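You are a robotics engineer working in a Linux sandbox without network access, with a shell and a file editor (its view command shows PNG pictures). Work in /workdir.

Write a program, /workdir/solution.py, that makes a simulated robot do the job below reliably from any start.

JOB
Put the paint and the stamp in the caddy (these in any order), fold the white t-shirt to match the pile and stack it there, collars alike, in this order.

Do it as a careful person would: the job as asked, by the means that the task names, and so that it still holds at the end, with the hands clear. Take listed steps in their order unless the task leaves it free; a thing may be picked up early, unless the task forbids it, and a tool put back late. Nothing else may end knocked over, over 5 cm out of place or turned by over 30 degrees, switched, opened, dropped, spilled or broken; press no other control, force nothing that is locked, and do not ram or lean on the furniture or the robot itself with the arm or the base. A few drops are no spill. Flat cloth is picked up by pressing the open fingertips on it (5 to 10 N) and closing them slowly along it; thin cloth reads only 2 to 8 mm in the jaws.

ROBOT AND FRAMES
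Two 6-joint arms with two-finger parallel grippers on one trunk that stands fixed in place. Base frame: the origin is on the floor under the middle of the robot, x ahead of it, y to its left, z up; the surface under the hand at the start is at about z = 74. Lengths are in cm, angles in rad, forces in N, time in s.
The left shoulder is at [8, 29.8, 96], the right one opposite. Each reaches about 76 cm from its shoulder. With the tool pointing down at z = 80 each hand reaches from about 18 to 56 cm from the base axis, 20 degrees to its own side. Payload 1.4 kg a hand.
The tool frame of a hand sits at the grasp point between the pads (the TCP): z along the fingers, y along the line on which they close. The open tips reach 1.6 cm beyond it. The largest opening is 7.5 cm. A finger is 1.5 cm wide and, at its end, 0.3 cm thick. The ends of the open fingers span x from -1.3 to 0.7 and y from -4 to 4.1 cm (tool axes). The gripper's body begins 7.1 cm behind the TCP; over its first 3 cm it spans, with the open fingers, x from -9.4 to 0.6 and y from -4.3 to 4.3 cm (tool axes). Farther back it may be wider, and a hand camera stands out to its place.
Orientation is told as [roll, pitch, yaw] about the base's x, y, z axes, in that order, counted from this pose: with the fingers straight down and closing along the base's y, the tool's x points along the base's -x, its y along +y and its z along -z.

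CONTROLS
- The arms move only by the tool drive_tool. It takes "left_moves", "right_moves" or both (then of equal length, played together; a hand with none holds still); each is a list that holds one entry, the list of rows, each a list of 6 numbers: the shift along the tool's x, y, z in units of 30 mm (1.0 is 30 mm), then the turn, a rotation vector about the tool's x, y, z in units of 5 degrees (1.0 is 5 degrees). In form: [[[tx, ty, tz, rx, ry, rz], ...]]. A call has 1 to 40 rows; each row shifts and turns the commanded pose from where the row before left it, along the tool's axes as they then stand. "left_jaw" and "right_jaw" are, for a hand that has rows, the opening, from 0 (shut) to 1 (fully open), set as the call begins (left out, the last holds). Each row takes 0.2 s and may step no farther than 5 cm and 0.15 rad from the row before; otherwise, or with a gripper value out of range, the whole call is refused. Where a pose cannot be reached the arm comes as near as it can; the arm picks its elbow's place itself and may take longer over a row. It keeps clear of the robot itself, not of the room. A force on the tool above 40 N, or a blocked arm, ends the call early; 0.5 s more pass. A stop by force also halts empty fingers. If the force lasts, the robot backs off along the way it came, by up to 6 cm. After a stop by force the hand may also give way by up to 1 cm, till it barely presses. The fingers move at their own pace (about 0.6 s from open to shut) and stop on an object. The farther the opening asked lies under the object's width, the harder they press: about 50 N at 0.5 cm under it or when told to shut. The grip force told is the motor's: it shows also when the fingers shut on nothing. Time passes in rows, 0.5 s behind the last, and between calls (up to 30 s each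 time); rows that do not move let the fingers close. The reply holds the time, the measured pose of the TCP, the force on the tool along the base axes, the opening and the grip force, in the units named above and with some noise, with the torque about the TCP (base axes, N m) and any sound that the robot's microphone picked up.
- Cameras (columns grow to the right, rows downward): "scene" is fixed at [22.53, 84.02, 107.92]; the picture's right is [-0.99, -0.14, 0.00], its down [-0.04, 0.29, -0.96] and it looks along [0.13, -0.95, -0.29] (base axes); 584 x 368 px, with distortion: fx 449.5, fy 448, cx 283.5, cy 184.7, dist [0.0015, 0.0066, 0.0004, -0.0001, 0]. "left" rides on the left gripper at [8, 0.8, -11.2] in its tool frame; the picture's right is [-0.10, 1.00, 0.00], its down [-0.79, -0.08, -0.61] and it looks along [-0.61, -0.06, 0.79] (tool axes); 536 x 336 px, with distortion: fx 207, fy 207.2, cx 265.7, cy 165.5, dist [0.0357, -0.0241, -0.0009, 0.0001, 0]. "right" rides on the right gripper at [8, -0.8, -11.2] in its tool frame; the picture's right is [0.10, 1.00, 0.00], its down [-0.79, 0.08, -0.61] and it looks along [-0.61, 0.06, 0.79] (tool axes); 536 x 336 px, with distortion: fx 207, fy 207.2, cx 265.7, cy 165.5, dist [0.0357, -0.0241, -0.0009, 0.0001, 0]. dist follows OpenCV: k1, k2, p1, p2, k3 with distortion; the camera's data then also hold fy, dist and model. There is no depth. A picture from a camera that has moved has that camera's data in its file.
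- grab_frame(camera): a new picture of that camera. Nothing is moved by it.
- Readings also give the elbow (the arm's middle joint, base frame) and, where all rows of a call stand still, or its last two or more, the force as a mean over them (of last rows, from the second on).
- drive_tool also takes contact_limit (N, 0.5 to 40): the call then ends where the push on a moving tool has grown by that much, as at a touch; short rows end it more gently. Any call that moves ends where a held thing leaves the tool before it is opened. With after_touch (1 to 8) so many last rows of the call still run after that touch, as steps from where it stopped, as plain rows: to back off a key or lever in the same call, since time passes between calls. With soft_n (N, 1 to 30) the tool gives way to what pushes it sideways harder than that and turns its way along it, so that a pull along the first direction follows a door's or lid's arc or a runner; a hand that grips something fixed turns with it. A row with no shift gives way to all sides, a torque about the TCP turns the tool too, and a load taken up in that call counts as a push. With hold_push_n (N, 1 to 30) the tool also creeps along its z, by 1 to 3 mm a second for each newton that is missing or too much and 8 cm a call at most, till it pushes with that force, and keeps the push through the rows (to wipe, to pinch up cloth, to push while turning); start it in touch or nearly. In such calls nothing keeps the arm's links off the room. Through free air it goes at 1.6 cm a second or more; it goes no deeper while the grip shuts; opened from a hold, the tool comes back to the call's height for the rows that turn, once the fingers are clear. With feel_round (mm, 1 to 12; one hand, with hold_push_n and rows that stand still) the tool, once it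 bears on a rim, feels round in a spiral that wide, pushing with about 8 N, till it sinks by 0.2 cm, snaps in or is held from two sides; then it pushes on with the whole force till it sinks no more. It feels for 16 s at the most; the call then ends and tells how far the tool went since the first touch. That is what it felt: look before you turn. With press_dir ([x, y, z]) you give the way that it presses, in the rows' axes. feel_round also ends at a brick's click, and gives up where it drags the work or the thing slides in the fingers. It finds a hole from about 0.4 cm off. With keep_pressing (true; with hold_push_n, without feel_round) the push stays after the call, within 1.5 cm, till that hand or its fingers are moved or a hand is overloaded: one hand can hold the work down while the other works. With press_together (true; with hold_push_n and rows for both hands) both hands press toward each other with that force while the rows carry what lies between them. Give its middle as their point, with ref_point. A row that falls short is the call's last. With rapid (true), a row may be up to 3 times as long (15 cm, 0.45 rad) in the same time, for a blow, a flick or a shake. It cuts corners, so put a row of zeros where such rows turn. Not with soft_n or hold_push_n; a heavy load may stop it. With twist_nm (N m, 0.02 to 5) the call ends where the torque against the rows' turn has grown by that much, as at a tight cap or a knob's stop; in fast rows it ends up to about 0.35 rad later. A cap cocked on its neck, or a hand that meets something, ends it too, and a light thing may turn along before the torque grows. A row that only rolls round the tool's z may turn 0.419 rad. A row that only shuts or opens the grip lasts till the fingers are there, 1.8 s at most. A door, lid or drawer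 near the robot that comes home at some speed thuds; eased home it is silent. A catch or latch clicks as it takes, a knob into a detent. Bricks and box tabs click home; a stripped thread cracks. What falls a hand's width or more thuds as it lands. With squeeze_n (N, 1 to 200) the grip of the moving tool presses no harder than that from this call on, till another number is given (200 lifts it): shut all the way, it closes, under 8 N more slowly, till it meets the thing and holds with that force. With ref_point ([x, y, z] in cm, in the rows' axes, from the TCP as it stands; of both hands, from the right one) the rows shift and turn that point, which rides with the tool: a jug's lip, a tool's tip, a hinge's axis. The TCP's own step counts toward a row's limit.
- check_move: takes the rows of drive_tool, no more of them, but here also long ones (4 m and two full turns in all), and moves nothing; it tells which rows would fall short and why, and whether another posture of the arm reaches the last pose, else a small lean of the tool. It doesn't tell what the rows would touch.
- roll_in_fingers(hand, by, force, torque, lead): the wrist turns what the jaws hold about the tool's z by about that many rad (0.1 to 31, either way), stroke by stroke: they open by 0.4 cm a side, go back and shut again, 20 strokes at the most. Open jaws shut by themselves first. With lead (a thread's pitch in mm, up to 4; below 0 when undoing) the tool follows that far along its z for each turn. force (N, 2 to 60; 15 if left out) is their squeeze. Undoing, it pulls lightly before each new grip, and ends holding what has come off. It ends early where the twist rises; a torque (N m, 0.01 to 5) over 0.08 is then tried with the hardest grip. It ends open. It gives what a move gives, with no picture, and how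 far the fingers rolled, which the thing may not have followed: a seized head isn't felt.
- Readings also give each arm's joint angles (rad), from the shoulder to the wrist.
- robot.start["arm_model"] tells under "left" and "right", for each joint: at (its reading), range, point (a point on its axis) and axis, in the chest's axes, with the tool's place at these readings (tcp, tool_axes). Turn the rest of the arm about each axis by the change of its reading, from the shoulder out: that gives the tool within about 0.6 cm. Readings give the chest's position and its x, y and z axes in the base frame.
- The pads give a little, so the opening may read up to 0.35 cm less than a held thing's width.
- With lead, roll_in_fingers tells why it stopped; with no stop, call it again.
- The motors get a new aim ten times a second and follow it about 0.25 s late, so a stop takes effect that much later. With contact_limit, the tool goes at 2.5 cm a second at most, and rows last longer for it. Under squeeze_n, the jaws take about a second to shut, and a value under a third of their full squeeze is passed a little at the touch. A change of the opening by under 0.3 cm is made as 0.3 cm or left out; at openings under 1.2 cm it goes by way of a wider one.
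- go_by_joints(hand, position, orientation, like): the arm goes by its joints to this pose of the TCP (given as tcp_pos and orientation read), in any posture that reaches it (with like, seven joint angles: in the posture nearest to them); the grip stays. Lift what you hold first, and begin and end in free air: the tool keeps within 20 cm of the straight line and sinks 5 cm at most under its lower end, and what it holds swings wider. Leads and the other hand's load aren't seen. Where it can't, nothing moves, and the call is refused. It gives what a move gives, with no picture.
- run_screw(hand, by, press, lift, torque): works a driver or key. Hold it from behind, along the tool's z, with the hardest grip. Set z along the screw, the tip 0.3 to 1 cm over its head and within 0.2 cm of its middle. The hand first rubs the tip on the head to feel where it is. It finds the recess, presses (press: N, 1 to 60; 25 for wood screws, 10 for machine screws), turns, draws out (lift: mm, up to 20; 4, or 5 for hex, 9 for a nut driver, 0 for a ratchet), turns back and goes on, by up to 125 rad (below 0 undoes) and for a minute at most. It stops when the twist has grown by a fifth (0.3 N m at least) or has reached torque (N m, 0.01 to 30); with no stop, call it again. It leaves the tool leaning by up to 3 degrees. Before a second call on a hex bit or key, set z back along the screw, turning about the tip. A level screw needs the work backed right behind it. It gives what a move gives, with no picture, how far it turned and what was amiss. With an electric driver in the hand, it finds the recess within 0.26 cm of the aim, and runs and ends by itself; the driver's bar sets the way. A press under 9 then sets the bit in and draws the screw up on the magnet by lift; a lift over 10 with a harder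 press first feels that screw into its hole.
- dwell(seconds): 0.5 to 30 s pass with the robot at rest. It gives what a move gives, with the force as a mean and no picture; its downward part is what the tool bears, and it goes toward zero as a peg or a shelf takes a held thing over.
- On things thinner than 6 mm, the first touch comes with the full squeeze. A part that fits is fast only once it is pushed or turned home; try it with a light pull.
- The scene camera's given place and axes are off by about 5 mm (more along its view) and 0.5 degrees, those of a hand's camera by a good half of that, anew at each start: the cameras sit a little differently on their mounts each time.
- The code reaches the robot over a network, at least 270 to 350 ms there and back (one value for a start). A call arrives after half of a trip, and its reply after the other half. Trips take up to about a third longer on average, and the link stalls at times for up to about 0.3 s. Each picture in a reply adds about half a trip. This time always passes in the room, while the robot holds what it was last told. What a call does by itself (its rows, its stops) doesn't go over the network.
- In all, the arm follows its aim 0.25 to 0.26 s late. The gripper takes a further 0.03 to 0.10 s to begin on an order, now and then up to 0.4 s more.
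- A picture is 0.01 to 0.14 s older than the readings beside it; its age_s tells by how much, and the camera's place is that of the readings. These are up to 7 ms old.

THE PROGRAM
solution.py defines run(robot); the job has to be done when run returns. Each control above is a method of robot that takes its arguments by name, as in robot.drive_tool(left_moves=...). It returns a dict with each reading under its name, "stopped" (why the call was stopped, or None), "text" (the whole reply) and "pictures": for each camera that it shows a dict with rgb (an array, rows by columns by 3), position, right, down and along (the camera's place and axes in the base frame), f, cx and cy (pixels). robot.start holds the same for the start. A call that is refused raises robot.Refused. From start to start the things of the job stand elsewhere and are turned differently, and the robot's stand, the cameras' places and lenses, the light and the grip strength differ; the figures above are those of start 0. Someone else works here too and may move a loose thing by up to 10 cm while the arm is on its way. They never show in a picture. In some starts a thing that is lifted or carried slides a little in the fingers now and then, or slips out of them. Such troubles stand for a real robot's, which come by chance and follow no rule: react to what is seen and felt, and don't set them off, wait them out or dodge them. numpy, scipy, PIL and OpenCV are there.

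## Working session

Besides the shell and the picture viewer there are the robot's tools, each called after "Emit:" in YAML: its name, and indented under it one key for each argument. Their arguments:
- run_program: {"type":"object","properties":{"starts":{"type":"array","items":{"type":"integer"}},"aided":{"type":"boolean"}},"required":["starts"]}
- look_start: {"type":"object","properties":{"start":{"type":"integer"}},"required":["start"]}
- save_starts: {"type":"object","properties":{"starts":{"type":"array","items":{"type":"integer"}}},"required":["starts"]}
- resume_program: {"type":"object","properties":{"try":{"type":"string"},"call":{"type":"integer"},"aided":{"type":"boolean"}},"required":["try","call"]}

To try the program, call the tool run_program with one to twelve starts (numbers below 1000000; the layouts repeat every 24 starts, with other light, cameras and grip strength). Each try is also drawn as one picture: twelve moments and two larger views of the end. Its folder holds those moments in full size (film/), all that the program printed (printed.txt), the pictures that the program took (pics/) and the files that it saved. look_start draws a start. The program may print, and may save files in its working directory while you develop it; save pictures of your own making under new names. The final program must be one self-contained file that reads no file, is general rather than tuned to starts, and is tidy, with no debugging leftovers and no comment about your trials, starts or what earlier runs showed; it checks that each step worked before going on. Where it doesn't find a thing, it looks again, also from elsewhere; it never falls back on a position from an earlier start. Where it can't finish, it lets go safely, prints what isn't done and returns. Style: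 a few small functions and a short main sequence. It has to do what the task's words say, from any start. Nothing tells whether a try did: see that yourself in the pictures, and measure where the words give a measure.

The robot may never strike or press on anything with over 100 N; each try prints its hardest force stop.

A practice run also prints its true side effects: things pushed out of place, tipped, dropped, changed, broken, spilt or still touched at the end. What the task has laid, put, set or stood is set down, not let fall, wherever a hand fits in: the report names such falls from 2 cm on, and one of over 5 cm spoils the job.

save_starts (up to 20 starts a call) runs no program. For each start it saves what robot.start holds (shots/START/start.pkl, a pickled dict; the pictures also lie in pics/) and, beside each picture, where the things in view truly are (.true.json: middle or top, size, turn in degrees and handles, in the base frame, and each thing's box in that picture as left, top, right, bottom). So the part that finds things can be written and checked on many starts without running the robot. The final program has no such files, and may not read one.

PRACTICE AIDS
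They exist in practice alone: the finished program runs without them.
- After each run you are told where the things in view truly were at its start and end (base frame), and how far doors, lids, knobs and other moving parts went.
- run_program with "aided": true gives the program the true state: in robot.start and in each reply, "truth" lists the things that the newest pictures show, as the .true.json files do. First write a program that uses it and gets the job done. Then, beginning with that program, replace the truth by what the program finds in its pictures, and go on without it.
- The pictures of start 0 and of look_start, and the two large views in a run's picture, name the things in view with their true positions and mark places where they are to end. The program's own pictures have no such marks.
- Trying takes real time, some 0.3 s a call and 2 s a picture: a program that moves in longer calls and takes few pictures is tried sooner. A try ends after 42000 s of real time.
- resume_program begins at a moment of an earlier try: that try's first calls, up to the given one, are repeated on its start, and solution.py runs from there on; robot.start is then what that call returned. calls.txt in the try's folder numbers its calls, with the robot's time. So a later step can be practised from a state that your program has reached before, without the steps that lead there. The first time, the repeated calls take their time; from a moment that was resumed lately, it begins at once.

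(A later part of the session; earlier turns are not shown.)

```bash
cd /workdir/dev; cat p4_survey.py p5_things.py p6_stow.py p7_cloth.py p8_plan.py
```

```text
# ---------------------------------------------------------------- the first look round

TOUR = [(-10, 30, 27, 0, 0), (5, 44, 19, -55, 3), (20, 57, 17, 0, 30), (30, 45, 15, 65, 5),
        (35, 30, 27, 0, 0), (52, 50, 15, -30, 12), (55, 36, 25, -65, 0), (45, 33, 16, 20, -15)]
WIDE_TOUR = [(-30, 43, 20, 50, 2), (-45, 30, 27, 0, 0), (-80, 34, 25, 0, 0)]


def tour(rig):
    """Pictures of the whole table, from both hands."""
    views = []
    rig.travel({h: parked(h) for h in HANDS}, jaws={h: 7.5 for h in HANDS})
    for hand in HANDS:
        for stop in TOUR[::-1] + WIDE_TOUR if hand == "right" else TOUR:
            rig.travel({hand: outlook(hand, *stop)})
            views.append(rig.look(hand))
        rig.travel({hand: parked(hand)})
    return views


def survey(rig):
    """Look the table over and calibrate both arms on these pictures."""
    views = tour(rig)
    rig.cast = {h: colour_cast([v for v in views if v.hand == h]) for h in HANDS}
    for search in (5.5, 2.5):
        left_over = calibrate(rig, views, search)
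    return views, left_over


# ---------------------------------------------------------------- finding the rigid things

def rounded_box(half_length, half_width, corner, height):
    arcs = np.arange(0.1, 6.3, np.pi / 12)
    outline = np.sign(way(arcs).T) * [half_length - corner, half_width - corner] + corner * way(arcs).T
    return np.column_stack([outline, np.full(len(arcs), height)])


def turned_shape(*rings):
    return np.vstack([rounded_box(radius, radius, radius, height) for radius, height in rings])


class Kind:
    """What a thing looks like: its colour, the hull of its coloured parts, its half width and height."""

    def __init__(self, name, colour, hull, radius, height, loose=False):
        self.name, self.colour, self.hull = name, colour, hull
        self.radius, self.height, self.loose = radius, height, loose


PAINT = Kind("paint", scarlet, turned_shape((1.5, 0), (1.5, 5.2), (1.1, 5.8)), 1.5, 9.4, loose=True)
STAMP = Kind("stamp", wooden, turned_shape((1.9, 0), (1.9, 1.3), (1.4, 5), (0.8, 6.1)), 1.9, 6.2, loose=True)
CADDY = Kind("caddy", teal, np.vstack([rounded_box(6.3, 4.05, 1, 0), rounded_box(6.5, 4.25, 1, 3.5)]), 4.25, 3.5)
PILE = Kind("pile", yellow, np.vstack([rounded_box(11.5, 9.5, 0.7, h) for h in (0.3, 3.9)]), 9.5, 4.2)


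class Thing:
    """A rigid thing where it was seen: the middle of its footprint and the heading of its long side."""

    def __init__(self, kind, place, lying=False):
        self.kind, self.xy, self.yaw, self.lying = kind, np.array(place[:2]), place[2], lying
        self.stretch = np.array([*place[3:], 1, 1, 1])[:3]
        self.misfit = np.inf

    def hull(self):
        points = self.kind.hull * self.stretch
        if self.lying:
            points = (points - 3.1 * UP) @ turn([0, -np.pi / 2, 0]) + self.kind.radius * UP
        return points @ turn(-UP * self.yaw) + at(self.xy, 0)

    def posts(self):
        """Upright cylinders (x, y, radius, height) that stand for it as an obstacle."""
        kind = self.kind
        if not kind.loose:
            length, width = np.abs(kind.hull[:, :2]).max(0) - 2
            posts = [(a, b, 2.1, kind.height) for a in np.linspace(-length, length, 5) for b in (-width, 0, width)]
        elif self.lying:
            posts = [(a, 0, kind.radius if a < 2 else 0.8, 2 * kind.radius) for a in (-1.4, 1.4, kind.height - 3.9)]
        else:
            posts = [(0, 0, kind.radius, kind.height)]
        return np.array([(*(self.xy + a * way(self.yaw) + b * perp(way(self.yaw))), r, h) for a, b, r, h in posts])


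def coloured(view, kind):
    """The pixels that may show a kind: the print on the pile and the stamp's red rubber don't count."""
    hues = view.hues()
    mask = kind.colour(hues) * view.clear
    if kind.loose:
        mask = mask * (cv2.blur(1.0 * yellow(hues), (25, 25)) < 0.2)
    if kind is PAINT:
        labels = cv2.connectedComponents(mask)[1]
        rims = cv2.dilate(labels.astype(np.uint16), np.ones((9, 9))) * (labels == 0)
        wood, rim = (np.bincount(rims.ravel(), w.ravel(), labels.max() + 1) for w in (wooden(hues), rims > 0))
        mask = mask * (wood < 0.25 * rim + 1)[labels]
    return mask


def likely_place(views, kind, table):
    """Where most views show the colour of a kind, with little of it round about."""
    grid, height, votes, count = table.grid, min(0.6 * kind.height, 4.5), 0.0, 0.3
    for view in views:
        eye = view.camera()[0]
        behind = eye[:2] + (grid.xy - eye[:2]) * (eye[2] - TABLE) / (eye[2] - TABLE - height)
        on_table = grid.value(table.inside, behind) > 0.5
        votes = votes + on_table * view.sample(coloured(view, kind), grid.points(height))
        count = count + on_table * view.sample(view.clear, grid.points(height))
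    near, round_about = (cv2.GaussianBlur(votes / count, (0, 0), k * kind.radius / grid.cell) for k in (0.6, 2.5))
    score = near - round_about
    return grid.place(np.unravel_index(np.argmax(score), score.shape)) if score.max() > 0.08 else None


def tangents(view, kind, xy):
    """Directions in the picture and how far the thing near xy reaches along them, where its edge is in sight."""
    hues, mask = view.hues(), coloured(view, kind)
    reach = 4.5 if kind.loose else kind.radius
    near = np.column_stack(view.pixels(turned_shape((reach, 0), (reach, min(kind.height, 6))) + at(xy, 0)))
    if np.abs(near).max() >= 999:
        return None
    region = cv2.fillConvexPoly(np.zeros_like(mask), cv2.convexHull(near.astype(np.int32)), 1) > 0
    labels = cv2.connectedComponents(mask)[1]
    within = np.bincount(labels[region], minlength=labels.max() + 1) * (np.arange(labels.max() + 1) > 0)
    keep = (within > max(6, 0.02 * within.max())) & (within > (0.5 if kind.loose else 0) * np.bincount(labels.ravel()))
    pixels = np.argwhere(keep[labels])[:, ::-1]
    if not len(pixels):
        return None
    hidden = (view.clear == 0) | (hues[..., 2] < -1.9)
    hidden = cv2.dilate(hidden.astype(np.uint8), np.ones((7, 7))) > 0
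    corners = cv2.convexHull(pixels.astype(np.int32))[:, 0]
    directions = way(np.arange(24) * np.pi / 12).T
    ends = corners[np.argmax(corners @ directions.T, 0)]
    seen = ~hidden[ends[:, 1], ends[:, 0]]
    return (directions[seen], (ends * directions).sum(1)[seen] + 0.5) if seen.sum() >= 5 else None


def find(views, kind, table):
    """The place at which a kind's hull fits its outline in the views best; None if it isn't in sight."""
    xy = likely_place(views, kind, table)
    sights = [(v, v.camera(), tangents(v, kind, xy)) for v in views] if xy is not None else []
    sights = [s for s in sights if s[2] is not None]
    if not sights:
        return None

    def misfit(place, lying):
        hull = Thing(kind, place, lying).hull()
        gaps = [((np.column_stack(view.pixels(hull, camera, float)) @ directions.T).max(0) - ends) / 207
                * min(np.linalg.norm(hull[0] - camera[0]), 30) for view, camera, (directions, ends) in sights]
        return np.concatenate(gaps + [np.array(place[3:]) - 1])

    starts = [(yaw, bool(kind.loose)) for yaw in np.arange(0, 6, 1.57) / (1 if kind.loose else 2)]
    found = []
    for yaw, lying in [(0.0, False)] * bool(kind.loose) + starts:
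        fit = least_squares(misfit, [*xy, yaw] + [1, 1, 1] * (kind is PILE), args=(lying,), loss="soft_l1",
                            f_scale=0.2, max_nfev=25, ftol=1e-3)
        found.append(Thing(kind, fit.x, lying))
        found[-1].misfit = np.mean(np.minimum(np.abs(fit.fun), 1.5)) + 0.08 * lying
    return min(found, key=lambda thing: thing.misfit)


class Table:
    """The table top as far as it was seen: how far inside its edge each place lies."""

    def __init__(self, views):
        self.grid = Grid((-15, -90), (90, 65), 0.5)
        hues, seen = from_above(views, self.grid, 0)
        cells = np.argwhere(largest(self.grid.opened(bare(hues) & (seen > 0), 1.5)))
        top = cv2.fillConvexPoly(np.zeros(seen.shape, np.uint8), cv2.convexHull(cells[:, ::-1].astype(np.int32)), 1)
        self.inside = -self.grid.distance(np.pad(top[1:-1, 1:-1], 1) > 0)


# ---------------------------------------------------------------- the paint and the stamp

def look_at(rig, xy, twists=(-0.6, 0.6)):
    """Pictures of a place from above, taken by the nearer hand."""
    hand, views = nearer(xy), []
    for twist in twists:
        pose = vantage(rig, hand, xy, twist=twist)
        if pose is not None:
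            rig.travel({hand: pose, other(hand): parked(other(hand))}, jaws={hand: 7.5})
            views.append(rig.look(hand))
    return views


def locate(rig, table, kind, near=None):
    """Look for a thing near a place, then all over the table, and note it as an obstacle."""
    for attempt in range(4):
        if near is None:
            thing = find(tour(rig), kind, table)
        else:
            thing = find(look_at(rig, near), kind, table)
            if thing and thing.misfit < 0.6 and np.linalg.norm(thing.xy - near) < (5 if attempt < 2 else 15):
                rig.obstacles[kind.name] = thing.posts()
                return thing
        near = thing.xy if thing else None
    raise Failed(f"the {kind.name} was not found")


def margin_in(caddy, thing):
    """How far a thing stays from the caddy's walls, on their inside."""
    posts = thing.posts()
    inside = np.abs((posts[:, :2] - caddy.xy) @ turn(UP * caddy.yaw)[:2, :2])
    return ([6.0, 3.8] - inside - posts[:, 2:3]).min()


def berth(caddy, thing, stowed):
    """The thing as it is to end in the caddy: clear of the walls and of what is there, and toward an end."""
    def worth(goal):
        gaps = [np.linalg.norm(a[:2] - b[:2]) - a[2] - b[2] for a in goal.posts() for t in stowed for b in t.posts()]
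        return min([margin_in(caddy, goal), 1.2] + [0.5 * gap for gap in gaps]) + 0.02 * np.linalg.norm(goal.xy - caddy.xy)

    yaw = caddy.yaw + np.pi * (np.cos(caddy.yaw - thing.yaw) < 0)
    spots = [caddy.xy + a * way(yaw) + b * perp(way(yaw)) for a in np.arange(-3.6, 3.7, 0.3) for b in np.arange(-1.5, 1.6, 0.5)]
    return max((Thing(thing.kind, [*xy, yaw], thing.lying) for xy in spots), key=worth)


def holds_for(rig, thing, goal):
    """The hand, and its poses at the thing and at its goal, that leave the most room."""
    height = thing.kind.radius + 0.3 if thing.lying else 4.7
    plans = []
    for hand in HANDS:
        for tilt in np.arange(0, 0.85, 0.14):
            def worth(xy, yaw):
                poses = [(at(xy, height + lift), attitude(yaw, tilt)) for lift in (0.4, 7)]
                return min(0.15, *[rig.room(hand, pose, 5.5) for pose in poses]) - 0.02 * abs(wrap(yaw - azimuth(hand, xy)))

            if thing.lying:
                yaws = max([(thing.yaw + k, goal.yaw + k) for k in (0, np.pi)],
                           key=lambda pair: min(worth(thing.xy, pair[0]), worth(goal.xy, pair[1])))
            else:
                yaws = [max(azimuth(hand, t.xy) + np.arange(-1.5, 1.6, 0.5), key=lambda yaw: worth(t.xy, yaw))
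                        for t in (thing, goal)]
            room = min(worth(thing.xy, yaws[0]), worth(goal.xy, yaws[1]))
            plans.append((room - 0.05 * tilt, hand, height, tilt, yaws))
    return max(plans, key=lambda plan: plan[0])[1:]


def carry(rig, hand, thing, goal, height, tilt, yaws):
    """Take a held thing to above its goal, no higher than what stands in the way asks for."""
    posts = np.vstack(list(rig.obstacles.values()))
    ends = [wrap(yaw - azimuth(hand, t.xy)) + azimuth(hand, t.xy) for yaw, t in zip(yaws, (thing, goal))]
    poses = []
    for share in np.linspace(0, 1, 2 + int(np.linalg.norm(goal.xy - thing.xy) / 3)):
        xy, R = thing.xy + share * (goal.xy - thing.xy), attitude(ends[0] + share * (ends[1] - ends[0]), tilt)
        near = np.linalg.norm(posts[:, :2] - xy, axis=1) - posts[:, 2] < 10
        poses.append((at(xy, height + 1.8 + posts[near, 3].max(initial=0)), R))
    return rig.move({hand: poses}, step=3.5)


def pick_up(rig, hand, thing, height, R):
    """Look once more from just above a thing and take it; false if it has moved or isn't held."""
    rig.travel({hand: (at(thing.xy, 13), R), other(hand): parked(other(hand))}, jaws={hand: 7.5})
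    seen = find([rig.look(hand)], thing.kind, rig.table)
    if not seen or np.linalg.norm(seen.xy - thing.xy) > 2 or seen.misfit > 0.6:
        return False
    thing.xy = (thing.xy + seen.xy) / 2
    grasp = at(thing.xy, height), R
    if not rig.move({hand: [(at(thing.xy, 13), R), grasp]}, step=2, jaws={hand: 6.2}):
        return False
    rig.settle({hand: grasp}, 0.4)
    rig.grip({hand: 0}, rows=6, squeeze_n=16)
    return 1.6 < rig.opening(hand) < 4.3


def put_in_caddy(rig, thing, caddy, stowed):
    """One go at taking a thing to the caddy and setting it down in it."""
    goal = berth(caddy, thing, stowed)
    del rig.obstacles[thing.kind.name]
    walls = rig.obstacles.pop("caddy")
    hand, height, tilt, yaws = holds_for(rig, thing, goal)
    rig.obstacles["caddy"] = walls
    held = pick_up(rig, hand, thing, height, attitude(yaws[0], tilt))
    width = rig.opening(hand)
    for _ in range(3):
        if not (held and carry(rig, hand, thing, goal, height, tilt, yaws) and rig.opening(hand) > 1.4):
            break
        seen = find([rig.look(hand)], CADDY, rig.table)
        if seen and seen.misfit < 0.6 and np.linalg.norm(seen.xy - caddy.xy) > 1.5:
            thing.xy, yaws[0], caddy = goal.xy, yaws[1], seen
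            goal = berth(caddy, thing, [])
            continue
        R = attitude(yaws[1], tilt)
        rig.settle({hand: (at(goal.xy, rig.pose(hand)[0][2] - TABLE), R)}, 0.3)
        rig.move({hand: [(at(goal.xy, height + 1.5), R)]}, step=1.5)
        rig.move({hand: [(at(goal.xy, height - 0.1), R)]}, step=0.6, pressing=True)
        break
    rig.grip({hand: min(width + 1.6, 7.5)}, squeeze_n=200)
    p, R = rig.pose(hand)
    rig.move({hand: [(at(p, 13.5), R)]}, step=2.5)
    return p[:2]


def stow(rig, things):
    """Put the stamp and the paint in the caddy, and see that they are in it."""
    for _ in range(8):
        caddy = things[CADDY]
        stowed = [things[k] for k in (STAMP, PAINT) if margin_in(caddy, things[k]) > -1.5]
        waiting = [things[k] for k in (STAMP, PAINT) if things[k] not in stowed]
        if not waiting:
            return
        kind = waiting[0].kind
        place = put_in_caddy(rig, waiting[0], caddy, stowed)
        things[kind] = locate(rig, rig.table, kind, place)
        things[CADDY] = locate(rig, rig.table, CADDY, caddy.xy)
    raise Failed("the paint and the stamp are not both in the caddy")


# ---------------------------------------------------------------- handling cloth

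STIFFNESS = np.array([9000.0, 9000.0, 3000.0])


class Missed(Exception):
    """A hand did not get where it was to go, or has no cloth in it."""


def tips_at(xy, height, R):
    """The pose that has the lowest point of the shut fingertips at a height over a place."""
    return at(xy, height + 0.8 * abs(R[2, 0])) - R @ [-0.3, 0, TIP], R


def tips(rig, hand):
    p, R = rig.pose(hand)
    return p + R @ [-0.3, 0, TIP] - (TABLE + 0.8 * abs(R[2, 0])) * UP


def pressed(hand, pose, force):
    """The aim at which the soft joints push straight down with a force at a read pose."""
    q = joints(hand, *pose)[0]
    links, R = chain(hand, q)
    levers = (pose[0] - links[:3])[:, :2] @ way(q[0])
    bent, bent_axes = chain(hand, q + np.r_[0, force * levers / STIFFNESS, 0, 0])
    return pose[0] + bent[-1] - links[-1], bent_axes @ R.T @ pose[1]


def pinch_options(hand, xy, yaw, leeway):
    """Cost and pose of pinches with level fingertips that shut across a heading, give or take a leeway."""
    offs = np.linspace(-leeway, leeway, 1 + 2 * int(leeway / 0.24))
    twists = [(abs(wrap(turned - azimuth(hand, xy))), off, turned) for off in offs for turned in (yaw + off, yaw + off + np.pi)]
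    return [(0.01 * twist + 0.04 * abs(off) + 0.04 * abs(tilt - 0.3), tips_at(xy, 1.5, attitude(turned, tilt)))
            for twist, off, turned in twists if twist < 2.2 for tilt in np.arange(-0.48, 0.85, 0.12)]


def plan_pinch(rig, spots, leeway, hands=HANDS):
    """For each hand the place and tool axes of the best way to pinch at spots (place, heading), and its room."""
    plans = []
    for order in permutations(hands, len(spots)):
        poses, room = choose(rig, {h: pinch_options(h, xy, yaw, leeway) for h, (xy, yaw) in zip(order, spots)}, 4.0)
        plans.append(({h: (xy, poses[h][1]) for h, (xy, yaw) in zip(order, spots)}, room))
    return max(plans, key=lambda plan: plan[1])


def expect(rig, places, within):
    for hand, place in places.items():
        if np.linalg.norm(tips(rig, hand) - place) > within:
            raise Missed(f"the {hand} hand fell short")


def pinch(rig, spots, width=3.5, force=6.0, height=0.0):
    """Press open fingertips on cloth, shut them and lift a little; spots hold a place and tool axes for each hand."""
    above = {h: tips_at(xy, height + 3.5, R) for h, (xy, R) in spots.items()}
    idle = {h: parked(h) for h in HANDS if h not in spots and not holding(rig, h)}
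    rig.travel(above | idle, jaws={h: width for h in spots})
    expect(rig, {h: [*xy, height + 3.5] for h, (xy, R) in spots.items()}, 2.5)
    rig.move({h: [tips_at(xy, height + 2, R)] for h, (xy, R) in spots.items()}, step=2.5)
    touch = {h: rig.as_read(h, tips_at(xy, height, R)) for h, (xy, R) in spots.items()}
    rig.drive({h: [between(rig.aim[h], p, 0.5), p] + [pressed(h, p, force * k / 3) for k in (1, 2, 3)]
               for h, p in touch.items()}, pressing=True)
    rig.grip({h: 0 for h in spots}, rows=1)
    rig.move({h: [tips_at(xy, height + 2.5, R)] for h, (xy, R) in spots.items()}, step=1.2, jaws={h: 0 for h in spots})
    if not all(holding(rig, h) for h in spots):
        raise Missed("a pinch is empty")


def holding(rig, hand):
    return 0.1 < rig.opening(hand) < 2.4


def twist_of(hand, pose):
    """How far a tool is turned about its own axis from its arm's heading."""
    across = perp(way(azimuth(hand, pose[0]))) @ (pose[1] @ DOWN)[:2]
    return float(np.arctan2(across[0], across[1]))


def carrying_options(hand, point, twist, lean, slant):
    """Cost and pose of ways to have the fingertips at a point (x, y, height), leaning outward and slanting as wished."""
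    bearing = azimuth(hand, point)
    return [(0.03 * (abs(tilt - lean) - share * np.linalg.norm(slant)),
             tips_at(point, point[2], turn(np.r_[-share * perp(slant), 0]) @ attitude(bearing + twist, tilt, bearing)))
            for share in ((1, 0.5, 0) if np.any(slant) else (0,)) for tilt in np.arange(-0.6, 1.9, 0.1)]


def sweep(rig, paths, yaws=None, lean=0.3, slant=(0.0, 0.0), step=3.5, within=5.0, **options):
    """Carry what the hands hold along paths of (x, y, height), in step; yaws and slant are those at the end."""
    paths = {h: np.vstack([tips(rig, h), path]) for h, path in paths.items()}
    lengths = np.max([np.linalg.norm(np.diff(path, axis=0), axis=1) for path in paths.values()], 0)
    marks = np.r_[0, np.cumsum(lengths)]
    first = {h: twist_of(h, rig.pose(h)) for h in paths}
    last = {h: np.clip(wrap(yaws[h] - azimuth(h, paths[h][-1])) if yaws else first[h], -1.8, 1.8) for h in paths}
    stops = []
    for s in np.concatenate([np.linspace(a, b, 2 + int((b - a) / 12))[1:] for a, b in zip(marks, marks[1:])]):
        share = s / marks[-1]
        poses, room = choose(rig, {h: carrying_options(h, [np.interp(s, marks, c) for c in path.T],
                                                       first[h] + share * (last[h] - first[h]), lean, share * np.array(slant))
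                                   for h, path in paths.items()}, 2.0)
        stops.append(poses)
        log('   stop', room, len(poses) > 1 and apart(poses), *[p[1][:, 2] for p in poses.values()]) #DEV
    rig.move({h: [poses[h] for poses in stops] for h in paths}, step=step, swing=0.14, **options)
    expect(rig, {h: path[-1] for h, path in paths.items()}, within)
    if not all(holding(rig, h) for h in paths):
        raise Missed("the cloth has slipped out")


def let_go(rig, hands, width=3.5):
    rig.grip({h: width for h in hands}, rows=1)
    rig.move({h: [raised(h, rig.pose(h), rig.pose(h)[0][2] + 8)] for h in hands})


# ---------------------------------------------------------------- seeing the shirt

class Sight:
    """The shirt from above."""

    def __init__(self, rig, views, near, height=0.5):
        self.views, self.grid = views, Grid(np.array(near[:2]) - 42, np.array(near[:2]) + 42, 0.25)
        self.hues, self.seen = from_above(views, self.grid, height)
        self.on_table = rig.table.grid.value(rig.table.inside, self.grid.xy) > 0.3
        cloth = self.grid.opened(white(self.hues) & (self.seen > 0) & self.on_table, 0.5)
        self.mask = ndimage.binary_fill_holes(largest(self.grid.closed(cloth, 0.75)))
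        self.cells = self.grid.xy[self.mask]
        self.area = len(self.cells) * self.grid.cell ** 2
        self.middle = self.cells.mean(0) if self.area else np.array(near[:2])

    def blind_spot(self):
        """The middle of the largest patch on or beside the shirt that no picture shows well."""
        blind = (self.grid.distance(self.mask) < 2) & (self.seen < 0.011) & self.on_table & (self.grid.xy[..., 0] > 18)
        blind = largest(blind)
        return self.grid.xy[blind].mean(0) if blind.sum() * self.grid.cell ** 2 > 3 else None

    def corner(self, direction, near=None, inset=1.9):
        """Where to pinch the corner that sticks out farthest in a direction, and the heading in which it points."""
        cells = self.cells if near is None else self.cells[np.linalg.norm(self.cells - near, axis=1) < 8]
        if not len(cells):
            raise Missed("no cloth where it was expected")
        tip = cells[cells @ direction > (cells @ direction).max() - 0.3].mean(0)
        outward = unit(tip - self.cells[np.linalg.norm(self.cells - tip, axis=1) < 4.5].mean(0))
        return tip - inset * outward, heading(outward)


def see_shirt(rig, near, height=0.5):
    """Take pictures until the whole shirt has been seen."""
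    views, spot = [], near
    for twist in (0.0, 0.0, 0.7, -0.7, 0.0, 1.2, -1.2):
        hand = nearer(spot)
        pose = vantage(rig, hand, spot, 36, twist)
        if pose is not None:
            rig.travel({hand: pose, other(hand): parked(other(hand))}, jaws={hand: 7.5})
            views.append(rig.look(hand))
        sight = Sight(rig, views, near, height)
        spot = sight.blind_spot()
        if spot is None:
            break
    return sight


# ---------------------------------------------------------------- choosing where to work

class Site:
    """A frame on the table, or an array of them."""

    def __init__(self, origin, angle):
        self.origin, self.angle = np.asarray(origin, float), angle
        self.ahead = np.stack([np.cos(angle), np.sin(angle)], -1)
        self.aside = self.ahead[..., ::-1] * [-1, 1]

    def __call__(self, ahead, aside):
        return self.origin + ahead * self.ahead + aside * self.aside

    def local(self, xy):
        return np.stack([(xy - self.origin) @ self.ahead, (xy - self.origin) @ self.aside], -1)


def off_shelf(xy):
    x, y = xy[..., 0] - 16, abs(xy[..., 1]) - 43.5
    return np.hypot(np.maximum(x, 0), np.maximum(y, 0)) + np.minimum(np.maximum(x, y), 0)


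class Space:
    """By how many cm places on the table are free, or within the reach of a hand."""

    def __init__(self, rig):
        self.grid, self.inside = rig.table.grid, rig.table.inside
        posts = np.vstack(list(rig.obstacles.values()))
        self.clear = (np.linalg.norm(self.grid.xy[..., None, :] - posts[:, :2], axis=-1) - posts[:, 2]).min(-1)
        self.open = np.minimum.reduce([self.inside, self.clear - 1, off_shelf(self.grid.xy) - 2])

    def free(self, xy):
        return self.grid.value(self.open + 30, xy) - 30

    def reach(self, hand, xy, height=0.0):
        radius = np.linalg.norm(xy - BASE[hand][:2], axis=-1)
        margins = [np.interp(height, [0, 8, 45, 60], [64, 72, 71, 61]) - radius, radius - 18, off_shelf(xy) - 7]
        return np.minimum.reduce(margins + [self.grid.value(self.clear, xy) - 5] * (height < 12))

    def uncrossed(self, places):
        """How much wider the two arms stay apart than they must, seen from above."""
        left, right = ([BASE[h][:2] + share * (places[h] - BASE[h][:2]) for share in (0.4, 0.6, 0.8, 1)] for h in HANDS)
        return np.min([np.linalg.norm(a - b, axis=-1) for a in left for b in right], 0) - 17

    def both_reach(self, a, b):
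        """The margin of a pinch at two places at once, by whichever hands do it better."""
        return np.max([np.min([self.reach("left", p), self.reach("right", q), self.uncrossed({"left": p, "right": q})], 0)
                       for p, q in ((a, b), (b, a))], 0)

    def best(self, margins):
        """The site that leaves the widest margins, and the least of them."""
        x, y, angle = np.meshgrid(np.arange(10, 78, 2.0), np.arange(-74, 56, 2.0), np.arange(36) * np.pi / 18)
        sites = Site(np.column_stack([x.ravel(), y.ravel()]), angle.ravel())
        margins = np.array(margins(sites))
        k = np.argmin(np.exp(-np.clip(margins, -60, 60) / 2.5).sum(0))
        return Site(sites.origin[k], sites.angle[k]), margins[:, k].min()
```

```bash
cd /workdir/dev; cat devtools.py x0_begin.py x1_util.py x2_fold.py e11.py e6.py
```

```text
# ---- development only
import time as _time, pickle as _pickle, builtins as _b, os as _os
np.set_printoptions(precision=2, suppress=True, linewidth=200)
def log(*a):
    with open('log.txt','a') as f: _b.print(*a,file=f)
class Spy:
    def __init__(s,robot):
        s._r=robot; s.start=robot.start; s.Refused=robot.Refused; s.n=0; s.t0=_time.time(); s.truth=robot.start.get('truth'); s.rig=None; s.tag=''; s.piles=[]; s.last=None
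    def __getattr__(s,name):
        def f(**kw):
            r=getattr(s._r,name)(**kw); s.n+=1
            if r.get('truth'):
                s.truth=r['truth']; s.piles=[t for t in s.truth if 'yellow' in t['name'] and t['centre'][2]>76] or s.piles; s.last=next((t for t in s.truth if t['name'].startswith('white')),s.last)
            if 'left_tcp_pos' in r:
                hs=[h for h in HANDS if h+'_moves' in kw] or HANDS
                extra=[l[:170] for l in r['text'].split('\n') if not l.startswith(('left_','right_','t:','chest','left joints','right joints'))]
                def P(h):
                    R=Rotation.from_euler('xyz',r[h+'_orientation']).as_matrix()@DOWN
                    return corrected(h,(np.array(r[h+'_tcp_pos']),R),s.rig.error[h])[0] if s.rig else 0
                import inspect
                who='/'.join(fr.function for fr in inspect.stack(0)[1:7][::-1] if fr.function not in('drive','run','<module>','f','_run_code','_run_module_as_main'))
                log(f"#{s.n} t={r['t']} w={_time.time()-s.t0:.0f} {who[-40:]}",*[f"| {h[0]} {P(h)} F{r[h+'_force']} o{r[h+'_opening']} g{r[h+'_gripper_force']}" for h in hs],*extra)
            return r
        return f
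    def shirt(s):
        return s.last
def _strip(o):
    import copy
    return o
def save(name,obj):
    class P(_pickle.Pickler):
        def persistent_id(s,o):
            return 'robot' if isinstance(o,Spy) else 'K'+o.name.upper() if isinstance(o,Kind) else None
        def reducer_override(s,o):
            if type(o).__module__==Rig.__module__ and not isinstance(o,type) and hasattr(o,'__dict__') and not callable(o):
                d=dict(o.__dict__)
                if isinstance(o,View):
                    for k in('shade','rgb','clear','known_hues'): d.pop(k)
                if isinstance(o,Rig): d['now']={k:v for k,v in d['now'].items() if k!='pictures'}
                if isinstance(o,Grid): d['shape']=d.pop('xy').shape[:2]
                if isinstance(o,Table): d['inside']=d['inside'].astype('f2')
                return (dict,(),None,None,iter(list(d.items())+[('__cls__',type(o).__name__)]))
            return NotImplemented
    with open(name+'.pkl','wb') as f: P(f).dump(obj)
def load(path,robot=None):
    class U(_pickle.Unpickler):
        def persistent_load(s,pid): return robot if pid=='robot' else globals()[pid[1:]]
    memo={}; views=[]
    def fix(o):
        if id(o) in memo: return memo[id(o)]
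        if isinstance(o,dict) and '__cls__' in o:
            c=globals()[o['__cls__']]; n=c.__new__(c); memo[id(o)]=n
            n.__dict__.update({k:fix(v) for k,v in o.items() if k!='__cls__'})
            if c is View: views.append(n)
            if c is Grid and 'shape' in o: n.xy=n.low+n.cell*np.stack(np.meshgrid(*map(np.arange,n.shape),indexing='ij'),-1)
            if c is Table: n.inside=n.inside.astype(float)
            return n
        if isinstance(o,dict): return {k:fix(v) for k,v in o.items()}
        if isinstance(o,(list,tuple)): return type(o)(fix(v) for v in o)
        return o
    raw=U(open(path,'rb')).load(); out=fix(raw)
    for v in views:
        rgb=np.asarray(v.lens['rgb'],np.float32)+4; v.shade=np.log(rgb.mean(2)); v.rgb=cv2.GaussianBlur(rgb,(0,0),0.8); v.clear=v.unhidden(); v.known_hues=None
    return out
def show(hues,seen=None):
    """hue raster -> BGR picture with x up, y left"""
    r,b,l=np.moveaxis(hues,-1,0); c=np.stack([b+0.1,0*r,r+0.36],-1); c=np.exp(c-c.max(-1,keepdims=True)+l[...,None]+5.2)
    im=np.clip(c*1.15,0,255).astype('u1')
    if seen is not None: im[seen<=0]=0
    return np.ascontiguousarray(im[::-1,::-1])
def topx(grid,xy):
    i,j=(np.asarray(xy)[:2]-grid.low)/grid.cell; H,W=grid.xy.shape[:2]
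    return int(round(W-1-j)),int(round(H-1-i))
def gridlines(im,grid,step=10):
    hi=grid.xy[-1,-1]
    for x in np.arange(np.ceil(grid.low[0]/step)*step,hi[0],step):
        for y in np.arange(np.ceil(grid.low[1]/step)*step,hi[1],step):
            cv2.circle(im,topx(grid,(x,y)),1,(0,0,0),-1)
        cv2.putText(im,f'{x:.0f}',(0,topx(grid,(x,0))[1]+4),0,.35,(0,255,0))
    for y in np.arange(np.ceil(grid.low[1]/step)*step,hi[1],step): cv2.putText(im,f'{y:.0f}',(topx(grid,(0,y))[0]-8,im.shape[0]-3),0,.35,(0,255,0))
    return im
def snap(rig,cam,name):
    cv2.imwrite(name+'.png',rig.robot.grab_frame(camera=cam)['pictures'][cam]['rgb'][:,:,::-1])

_look=Rig.look
def _look2(rig,hand):
    v=_look(rig,hand); _os.makedirs('v',exist_ok=True); save(f'v/{rig.robot.n:03d}',v); return v
Rig.look=_look2

def begin(robot):
    robot=Spy(robot); rig=Rig(robot); robot.rig=rig
    views,left=survey(rig); log('left over',left)
    rig.table=Table(views)
    things={k:find(views,k,rig.table) for k in (PILE,CADDY,STAMP,PAINT)}
    for k,t in things.items():
        if t is None or t.misfit>0.6: things[k]=t=locate(rig,rig.table,k,t and t.xy)
        rig.obstacles[k.name]=t.posts(); log(k.name,t.xy,t.yaw,t.lying,t.misfit)
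    g=rig.table.grid; hues,seen=from_above(views,g,2)
    heap=largest(g.opened(white(hues)&(seen>0)&(rig.table.inside>1),1.5))
    rig.obstacles['shirt']=np.array([(*xy,1.5,6) for xy in g.xy[::5,::5][heap[::5,::5]]])
    save('survey',(rig,views))
    try: stow(rig,things)
    except Failed as e: print('FAILED',e)
    return rig,things,g.xy[heap].mean(0)

def variant(): return int(_os.getcwd().split('start')[-1])//24


def draw(rig,sh,name,spots=()):
    g=sh.grid; im=gridlines(show(sh.hues,sh.seen),g); t=rig.robot.shirt()
    if t:
        for k,p in enumerate(t['own_corners']+[t['neck']]): cv2.putText(im,'hHsSn'[k],np.array(topx(g,p))+[-3,3],0,.35,(255,0,0))
        log('TRUTH',name,t['own_corners'],t['neck'],t['lies_open'],t['top_z'],'area',sh.area,{k:v for k,v in t.items() if k not in('name','centre','corners','top_z','own_corners','lies_open','neck','box')})
    for xy,yaw in spots: cv2.line(im,topx(g,xy+1.75*perp(way(yaw))),topx(g,xy-1.75*perp(way(yaw))),(0,0,255),1)
    cv2.imwrite(name+'.png',im); save(name,(rig,sh.views,t)); return t
def named(t): return {k:np.array(p[:2]) for k,p in zip('hHsSn',t['own_corners']+[t['neck']])}
def resumed(robot,path):
    robot=Spy(robot); rig,views,t=load('/workdir/runs/'+path+'.pkl',robot); robot.rig=rig; robot.last=t
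    rig.now=robot.start; rig.aim={h:rig.read(h) for h in HANDS}
    return rig,views,t
def take_pair(rig,spots,width=3.0,force=6.0,leeway=0.5,dry=False):
    plan,room=plan_pinch(rig,spots,leeway)
    log('take_pair',room,apart({h:tips_at(xy,0,R) for h,(xy,R) in plan.items()}),{h:(xy,R[:,2],round(yaw_of(R),2)) for h,(xy,R) in plan.items()})
    if not dry: pinch(rig,plan,width,force)
    return plan
def yaw_of(R): return heading(R[:,1])-np.pi/2
def tuck(rig,ends,out,drop,width=3.0,pull=0.6,slant=0.0,over=0.5):
    along=unit(ends[1]-ends[0]); yaw=heading(perp(out))
    plan=take_pair(rig,[(e,yaw) for e in ends],width)
    mid=(ends[0]+ends[1])/2
    P=lambda *pts:{h:[(*(xy+pull*unit(xy-mid)+u*out),z) for u,z in pts] for h,(xy,R) in plan.items()}
    yaws={h:yaw_of(R) for h,(xy,R) in plan.items()}
    sweep(rig,P((-0.5*drop,0.7*drop+2),(-drop-1,drop+2)),yaws,lean=0.1,step=3,pressing=True)
    snap(rig,'scene',f's{rig.robot.n}'); log('HUNG',rig.robot.shirt()['own_corners'])
    sweep(rig,P((-0.6*drop-2,0.5*drop+1),(-4,2.5),(over,0.8)),yaws,lean=0.1,slant=-slant*out,step=2.5,pressing=True)
    snap(rig,'scene',f's{rig.robot.n}')
    rig.grip({h:2.2 for h in HANDS},rows=1)
    rig.move({h:[(rig.pose(h)[0]+np.r_[0.5*out,2],rig.pose(h)[1]),raised(h,(rig.pose(h)[0]+np.r_[0.5*out,0],rig.pose(h)[1]),TABLE+8)] for h in HANDS})
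def frame(sh,t):
    C=named(t); hem=(C['h']+C['H'])/2; site=Site(hem,heading(C['n']-hem))
    for _ in range(2):
        L=site.local(sh.cells); lo=np.percentile(L[abs(L[:,1])<13,0],0.7); m=[]
        for a in(5,20):
            b=L[abs(L[:,0]-lo-a)<1.5,1]; m.append(site(lo+a,(b.max()+b.min())/2))
        site=Site(m[0],heading(m[1]-m[0]))
    return site
def take_pair(rig,spots,width=3.0,force=6.0,leeway=0.5,dry=False):
    plan,room=plan_pinch(rig,spots,leeway)
    log('take_pair',room,apart({h:tips_at(xy,0,R) for h,(xy,R) in plan.items()}),{h:(xy,R[:,2],round(yaw_of(R),2)) for h,(xy,R) in plan.items()})
    if not dry: pinch(rig,plan,width,force)
    return plan
def yaw_of(R): return heading(R[:,1])-np.pi/2
def tuck(rig,ends,out,drop,width=3.0,pull=0.6,slant=0.0,over=0.5):
    along=unit(ends[1]-ends[0]); yaw=heading(perp(out))
    plan=take_pair(rig,[(e,yaw) for e in ends],width)
    mid=(ends[0]+ends[1])/2
    P=lambda *pts:{h:[(*(xy+pull*unit(xy-mid)+u*out),z) for u,z in pts] for h,(xy,R) in plan.items()}
    yaws={h:yaw_of(R) for h,(xy,R) in plan.items()}
    sweep(rig,P((-0.5*drop,0.7*drop+2),(-drop-1,drop+2)),yaws,lean=0.1,step=3,pressing=True)
    snap(rig,'scene',f's{rig.robot.n}'); log('HUNG',rig.robot.shirt()['own_corners'])
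    sweep(rig,P((-0.6*drop-2,0.5*drop+1),(-4,2.5),(over,0.8)),yaws,lean=0.1,slant=-slant*out,step=2.5,pressing=True)
    snap(rig,'scene',f's{rig.robot.n}')
    rig.grip({h:2.2 for h in HANDS},rows=1)
    rig.move({h:[(rig.pose(h)[0]+np.r_[0.5*out,2],rig.pose(h)[1]),raised(h,(rig.pose(h)[0]+np.r_[0.5*out,0],rig.pose(h)[1]),TABLE+8)] for h in HANDS})
def frame(sh,t):
    C=named(t); hem=(C['h']+C['H'])/2; site=Site(hem,heading(C['n']-hem))
    for _ in range(2):
        L=site.local(sh.cells); lo=np.percentile(L[abs(L[:,1])<13,0],0.7); m=[]
        for a in(5,20):
            b=L[abs(L[:,0]-lo-a)<1.5,1]; m.append(site(lo+a,(b.max()+b.min())/2))
        site=Site(m[0],heading(m[1]-m[0]))
    return site

def zigzag(rig,sh,site,sg,goal,mode):
    L=site.local(sh.cells)*[1,sg]; band=L[abs(L[:,1]-8.5)<0.7,0]; out=sg*site.aside
    if mode=='edge':
        ends=[site(band.min()+1.0,sg*8.3),site(band.max()-1.2,sg*8.5)]
        plan=take_pair(rig,[(e,site.angle+np.pi/2) for e in ends],5.5,leeway=0.3)
    else:
        ends=[site(band.min()+1.6,sg*8.3),site(band.max()-1.6,sg*8.5)]
        plan=take_pair(rig,[(e,site.angle) for e in ends],4.5,8,leeway=0.3)
    mid=(ends[0]+ends[1])/2
    P=lambda *pts:{h:[(*(xy+0.3*unit(xy-mid)+u*out),z) for u,z in pts] for h,(xy,R) in plan.items()}
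    yaws={h:yaw_of(R) for h,(xy,R) in plan.items()}
    sweep(rig,P((-6,16),(-8,35)),yaws,lean=0.1,step=3,pressing=True)
    snap(rig,'scene',f's{rig.robot.n}'); log('HUNG',rig.robot.shirt()['own_corners'])
    sweep(rig,P((-3,35),(-17.5,18.5)),yaws,lean=0.1,step=2.5,pressing=True)
    snap(rig,'scene',f's{rig.robot.n}'); log('HUNG',rig.robot.shirt()['own_corners'])
    sweep(rig,P((-12,13),(-7,7)),yaws,lean=0.1,step=2.5,pressing=True)
    snap(rig,'scene',f's{rig.robot.n}'); log('HUNG',rig.robot.shirt()['own_corners'])
    sweep(rig,P((-3.5,3.3),(0.5,1.5)),yaws,lean=0.1,step=2.5,pressing=True)
    snap(rig,'scene',f's{rig.robot.n}')
    let_go(rig,HANDS,2.6)
    sh=see_shirt(rig,mid-9*out,1.5); t=draw(rig,sh,f'f{rig.robot.n}')
def run(robot):
    rig,views,t=resumed(robot,'013_start232/o201')
    sh=Sight(rig,views,t['centre']); site=frame(sh,t); log('frame',site.origin,site.angle)
    L=site.local(sh.cells); lo=np.percentile(L[abs(L[:,1])<13,0],0.7); a=(L[:,0].max()+lo)/2-0.5; band=L[abs(L[:,0]-a+1)<0.7,1]; log(lo,L[:,0].max(),a)
    ends=[site(a,band.min()+1.3),site(a,band.max()-1.3)]; out=-site.ahead
    plan=take_pair(rig,[(e,heading(perp(out))) for e in ends],3.6,leeway=0.25); mid=(ends[0]+ends[1])/2
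    P=lambda *pts:{h:[(*(xy+0.6*unit(xy-mid)+u*out),z) for u,z in pts] for h,(xy,R) in plan.items()}
    yaws={h:yaw_of(R) for h,(xy,R) in plan.items()}
    sweep(rig,P((-6,14),(-17,25)),yaws,lean=0.1,step=3,pressing=True)
    snap(rig,'scene',f's{rig.robot.n}'); log('HUNG',rig.robot.shirt()['own_corners'])
    sweep(rig,P((-13,19),(2,3),(7,1)),yaws,lean=0.1,step=2.5,pressing=True)
    let_go(rig,HANDS,2.4)
    sh=see_shirt(rig,mid-4*out,1.0); t=draw(rig,sh,f'f{rig.robot.n}')
    L=site.local(sh.cells); band=L[L[:,0]<L[:,0].min()+3,1]; site=Site(site(0,(band.min()+band.max())/2),site.angle)
    zigzag(rig,sh,site,1,None,'edge')

# template: (along from hem, across)
HALF=np.array([(0,16.5),(13,16.5),(26,16.5),(24,22.5),(33,25),(38,16.5),(41,6)])
OUTLINE=np.vstack([HALF,HALF[::-1]*[1,-1]])
CORNER={'h':(0,16.5),'H':(0,-16.5),'s':(33,-25),'S':(33,25)}
def hung(a,b):
    """template points as (distance below the held line, along the line from its middle toward a)"""
    a,b=np.array(CORNER[a],float),np.array(CORNER[b],float); u=unit(a-b); m=(a+b)/2
    f=lambda p: np.stack([abs((np.asarray(p)-m)@perp(u)),(np.asarray(p)-m)@u],-1)
    return f
def trail(rig,hand,run=36):
    sp=Space(rig); pk=other(hand)
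    def margins(s):
        return [sp.reach(hand,s(0,0),56),sp.reach(hand,s(run,0),56-run)]+[sp.reach(pk,s(a,0))-3 for a in(2,12)]+[sp.free(s(a,b)) for a,b in((-3,0),(10,10),(10,-10),(run,8),(run,-8))]+[sp.uncrossed({hand:s(run,0),pk:s(a,0)}) for a in(4,12)]
    site,m=sp.best(margins); log('trail',hand,site.origin,site.angle,m)
    p=tips(rig,hand)
    sweep(rig,{hand:[(*(p[:2]+site(0,0))/2,45),(*site(0,0),57)]},{hand:azimuth(hand,site(0,0))})
    snap(rig,'scene',f's{rig.robot.n}')
    sweep(rig,{hand:[(*site(8,0),50),(*site(run,0),57-run)]})
    me=tips(rig,hand); views=[]; near=site(8,0)
    for k in range(3):
        poses=[p for tw in(0,.6,-.6,1.2,-1.2) for d in(32,) for p in[vantage(rig,pk,near,d,tw)] if p is not None]
        pose=max(poses,key=lambda p:min(6,apart({pk:p,hand:rig.pose(hand)})))
        rig.travel({pk:pose},jaws={pk:7.5}); views.append(rig.look(pk))
        sh=Sight(rig,views,near); xy,yaw=sh.corner(-site.ahead)
        if np.linalg.norm(xy-near)<7: break
        near=xy
    length=np.linalg.norm(xy-me[:2])+me[2]
    t=draw(rig,sh,f'o{rig.robot.n}',[(xy,yaw)]); log('LENGTH',length,'tip',xy,'hand',me)
    pinch(rig,{pk:(xy,pinch_attitude(rig,pk,xy,yaw,1.0)[1])})
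    return length
def draw(rig,sh,name,spots=()):
    g=sh.grid; im=gridlines(show(sh.hues,sh.seen),g); t=rig.robot.shirt()
    if t:
        for k,p in enumerate(t['own_corners']+[t['neck']]): cv2.putText(im,'hHsSn'[k],np.array(topx(g,p))+[-3,3],0,.35,(255,0,0))
        log('TRUTH',name,t['own_corners'],t['neck'],t['lies_open'],t['top_z'],'area',sh.area,{k:v for k,v in t.items() if k not in('name','centre','corners','top_z','own_corners','lies_open','neck','box')})
    for xy,yaw in spots: cv2.line(im,topx(g,xy+1.75*perp(way(yaw))),topx(g,xy-1.75*perp(way(yaw))),(0,0,255),1)
    cv2.imwrite(name+'.png',im); save(name,(rig,sh.views,t)); return t
def spread(rig,f,nominal,length,nxt=None,left_side=None):
    """f maps template->(below, along toward the left hand's corner)"""
    sp=Space(rig); best=None
    for sg in (1,-1) if left_side is None else (left_side,):
        P=lambda s,p: s(-f(p)[0],sg*f(p)[1])
        def margins(s):
            ends=lambda d:{'left':s(-d,sg*nominal/2),'right':s(-d,-sg*nominal/2)}
            m=[sp.reach(h,xy,z) for d,z in((length+6,length+3),(0,0)) for h,xy in ends(d).items()]+[sp.uncrossed(ends(d)) for d in(0,length+6)]
            m+=[sp.free(P(s,p)) for p in OUTLINE]+[sp.free(P(s,(20,0)))]+[sp.free(s(-length-5,b)) for b in(-10,10)]
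            if nxt: m+=[sp.both_reach(*[P(s,CORNER[c]) for c in nxt])]
            else: m+=[np.maximum(*[sp.reach(h,P(s,c)) for h in HANDS]) for c in CORNER.values()]+[sp.reach('right',P(s,(19,0)))-10]
            return m
        site,m=sp.best(margins)
        if best is None or m>best[0]: best=m,site,sg
    m,site,sg=best; log('spread',site.origin,site.angle,sg,m)
    pair=lambda gap,*pts:{h:[(*site(-d,k*sg*gap/2),z) for d,z in pts] for h,k in zip(HANDS,(1,-1))}
    a,b=tips(rig,'left'),tips(rig,'right'); gap=max(min(np.linalg.norm(a-b),nominal-4),nominal-9)
    top=(length+6,length+4)
    yaws={}
    for h,k in zip(HANDS,(1,-1)):
        y=heading(site.ahead+k*sg*site.aside); yaws[h]=y+np.pi*(abs(wrap(y-azimuth(h,site(0,k*sg*gap/2))))>np.pi/2)
    goal=pair(gap,top)
    sweep(rig,{h:[(*(0.75*tips(rig,h)[:2]+0.25*np.array(goal[h][0][:2])),max(tips(rig,h)[2],length*0.7)),goal[h][0]] for h in HANDS},yaws,within=9)
    while True:
        got=np.linalg.norm(tips(rig,'left')-tips(rig,'right')); log('gap',gap,got)
        if gap-got>2.6 or gap>nominal+8: break
        gap+=3.5; sweep(rig,pair(gap,top),pressing=True,within=9)
    snap(rig,'scene',f's{rig.robot.n}'); t=rig.robot.shirt(); log('HUNG',t and (t['own_corners'],t['neck']))
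    sweep(rig,pair(got+0.5,(length-4,length-6),(5,3),(0,1.0)),yaws,pressing=True)
    let_go(rig,HANDS)
    return site(-length/2,0)
def take_two(rig,sh,spots):
    sp=Space(rig)
    order=max((spots,spots[::-1]),key=lambda o:min(sp.reach('left',o[0][0]),sp.reach('right',o[1][0]),sp.uncrossed({'left':o[0][0],'right':o[1][0]})))
    pinch(rig,{h:(xy,pinch_attitude(rig,h,xy,yaw,1.0)[1]) for h,(xy,yaw,*_) in zip(HANDS,order)})
    return order
def named(t): return {k:np.array(p[:2]) for k,p in zip('hHsSn',t['own_corners']+[t['neck']])}
def unfold(rig,c,V):
    sh=see_shirt(rig,c); t=draw(rig,sh,'o0')
    ex=unit(named(t)['n']-t['centre'][:2])
    xy,yaw=sh.corner([unit(ex-0.4*perp(ex)),perp(ex),-ex][V%3])
    hand='left' if V%2 else 'right'
    if Space(rig).reach(hand,xy)<3: hand=other(hand)
    pinch(rig,{hand:(xy,pinch_attitude(rig,hand,xy,yaw,1.0)[1])})
    for k in range(3):
        if trail(rig,hand)>47: break
        if k<2: let_go(rig,[hand]); rig.travel({hand:parked(hand)}); hand=other(hand)
    snap(rig,'scene',f's{rig.robot.n}'); t=rig.robot.shirt()
    held=['hHsS'[int(np.argmin(np.linalg.norm(np.array(t['own_corners'])-[0,0,74]-tips(rig,h),axis=1)))] for h in HANDS]; log('HELD',held)
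    if set(held) not in({'h','s'},{'H','S'},{'s','S'}): held=['h','s']
    if set(held)!={'s','S'}:
        c=spread(rig,hung(*held),49,31,'sS')
        sh=see_shirt(rig,c); C=named(rig.robot.shirt())
        spots=[sh.corner(unit(C[k]-sh.middle),C[k])+(k,) for k in 'sS']; draw(rig,sh,f'o{rig.robot.n}',[s[:2] for s in spots])
        held=[s[2] for s in take_two(rig,sh,spots)]
    c=spread(rig,hung(*held),45,34,'hH')
    for k in range(2):
        sh=see_shirt(rig,c); C=named(rig.robot.shirt()); down=unit(C['h']+C['H']-C['s']-C['S'])
        spots=[sh.corner(unit(down+unit(C[k]-C[k.swapcase()])),C[k],1.5)+(k,) for k in 'hH']; draw(rig,sh,f'o{rig.robot.n}',[s[:2] for s in spots])
        held=[s[2] for s in take_two(rig,sh,spots)]
        c=spread(rig,hung(*held),29,39,None,1 if held[0]=='h' else -1)
        sh=see_shirt(rig,c); t=draw(rig,sh,f'o{rig.robot.n}')
        if t['lies_open']>0.8: return sh,t
    raise Failed('not open')
def turn_over(rig,edge,inward,dist,mode,rest=1.2,width=None,hands=HANDS):
    """edge point, unit inward, distance of the edge from the fold line"""
    inset,w,eff={'E1':(0.6,4.0,2.6),'E2':(2.2,3.2,3.8),'R':(1.3,3.2,2.0)}[mode]; w=width or w
    xy=edge+inset*inward; yaw=heading(inward)+(0 if mode=='R' else np.pi/2); d=dist-eff
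    goal=edge+(dist+d-0.8)*inward; sp=Space(rig)
    hand=max(hands,key=lambda h:min(sp.reach(h,xy),sp.reach(h,goal)+3,12)+20*pinch_attitude(rig,h,xy,yaw)[0])
    worth,R=pinch_attitude(rig,hand,xy,yaw,0.3); log('turn_over',mode,hand,xy,goal,worth)
    pinch(rig,{hand:(xy,R)},w)
    top=min(0.6*d+2,12)
    sweep(rig,{hand:[(*(xy+s*(goal-xy)),z) for s,z in((0.3,top),(0.7,top),(1,rest+1),(1,rest))]},{hand:heading(R[:,1])-np.pi/2},lean=0.15,step=2.5)
    let_go(rig,[hand],3.0)
def fold(rig,sh,t,V,things):
    C=named(t); hem=(C['h']+C['H'])/2; site=Site(hem,heading((C['s']+C['S'])/2-hem)); L=site.local(sh.cells)
    lo=np.percentile(L[abs(L[:,1])<13,0],0.7); hi=L[:,0].max(); mid=L[(L[:,0]>lo+6)&(L[:,0]<lo+16),1]; mid=(mid.max()+mid.min())/2
    site=Site(site(0,mid),site.angle); log('frame',site.origin,site.angle,lo,hi,mid)
    mode=['E1','E2','R'][V//2%3]
    for sg in(1,-1):
        for part in (('sleeve','hem') if V%2==0 else ('hem','sleeve')):
            L=site.local(sh.cells)*[1,sg]
            band=L[L[:,0]>hi-20] if part=='sleeve' else L[abs(L[:,0]-lo-4)<1]
            e=band[band[:,1]>band[:,1].max()-(2 if part=='sleeve' else 0.3)]; a=e[:,0].mean(); b=band[abs(band[:,0]-a)<1,1].max()
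            if b>10.5: turn_over(rig,site(a,sg*b),-sg*site.aside,b-9,mode)
            sh=see_shirt(rig,sh.middle); t=draw(rig,sh,f'f{rig.robot.n}')
    L=site.local(sh.cells); lo=L[abs(L[:,1])<2,0].min(); hi=L[:,0].max()
    m2=['E1','R'][V//6%2]
    turn_over(rig,site(lo,0),site.ahead,hi-21.5-lo,m2,2.2,7 if m2=='R' else 5)
    sh=see_shirt(rig,sh.middle,1.0); t=draw(rig,sh,f'f{rig.robot.n}')
    L=site.local(sh.cells); lo=L[abs(L[:,1])<4,0].min(); band=L[L[:,0]<lo+6,1]; xy=site(lo+1.0,(band.max()+band.min())/2)
    pile=things[PILE]; tp=[x for x in rig.robot.piles if x['centre'][2]>76][0]; collar=np.radians(tp['yaw']+90); goal=Site(tp['centre'][:2],collar); hand='right'
    y0=min((site.angle+np.pi/2,site.angle-np.pi/2),key=lambda y:max(abs(wrap(y-azimuth(hand,xy))),abs(wrap(y+collar-site.angle-np.pi-azimuth(hand,goal(-11,0))))))
    R=max((attitude(y0,tl) for tl in np.arange(-.24,.5,.12)),key=lambda R:min(0.1,rig.room(hand,tips_at(xy,0,R),6))+0.05*R[2,2]*-1)
    log('crease',xy,y0,rig.room(hand,tips_at(xy,0,R),6))
    pinch(rig,{hand:(xy,R)},6.0,5.0)
    y1=y0+collar-site.angle-np.pi
    sweep(rig,{hand:[(*(xy+5*site.ahead),14),(*(xy+15*site.ahead),29)]},{hand:y0},lean=0)
    snap(rig,'scene',f's{rig.robot.n}')
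    sweep(rig,{hand:[(*goal(13,0),29)]},{hand:y1},lean=0)
    snap(rig,'scene',f's{rig.robot.n}')
    sweep(rig,{hand:[(*goal(5,0),20),(*goal(-6,0),9),(*goal(-10,0),5.5)]},{hand:y1},lean=0,step=2)
    let_go(rig,[hand],5)
    rig.table.inside+=0
    sh=see_shirt(rig,goal.origin,5.0); t=draw(rig,sh,f'f{rig.robot.n}')
def run(robot):
    rig,things,c=begin(robot); V=variant()
    rig.obstacles.pop('shirt')
    try:
        for k in range(2):
            try: sh,t=unfold(rig,c,V+k); break
            except Missed as e:
                log('MISSED',e); let_go(rig,HANDS); c=np.array(rig.robot.shirt()['centre'][:2]) if rig.robot.shirt() else c
        else: return
        fold(rig,sh,t,V,things)
    except Exception as e:
        import traceback; log(traceback.format_exc()); print('EXC',e)
```

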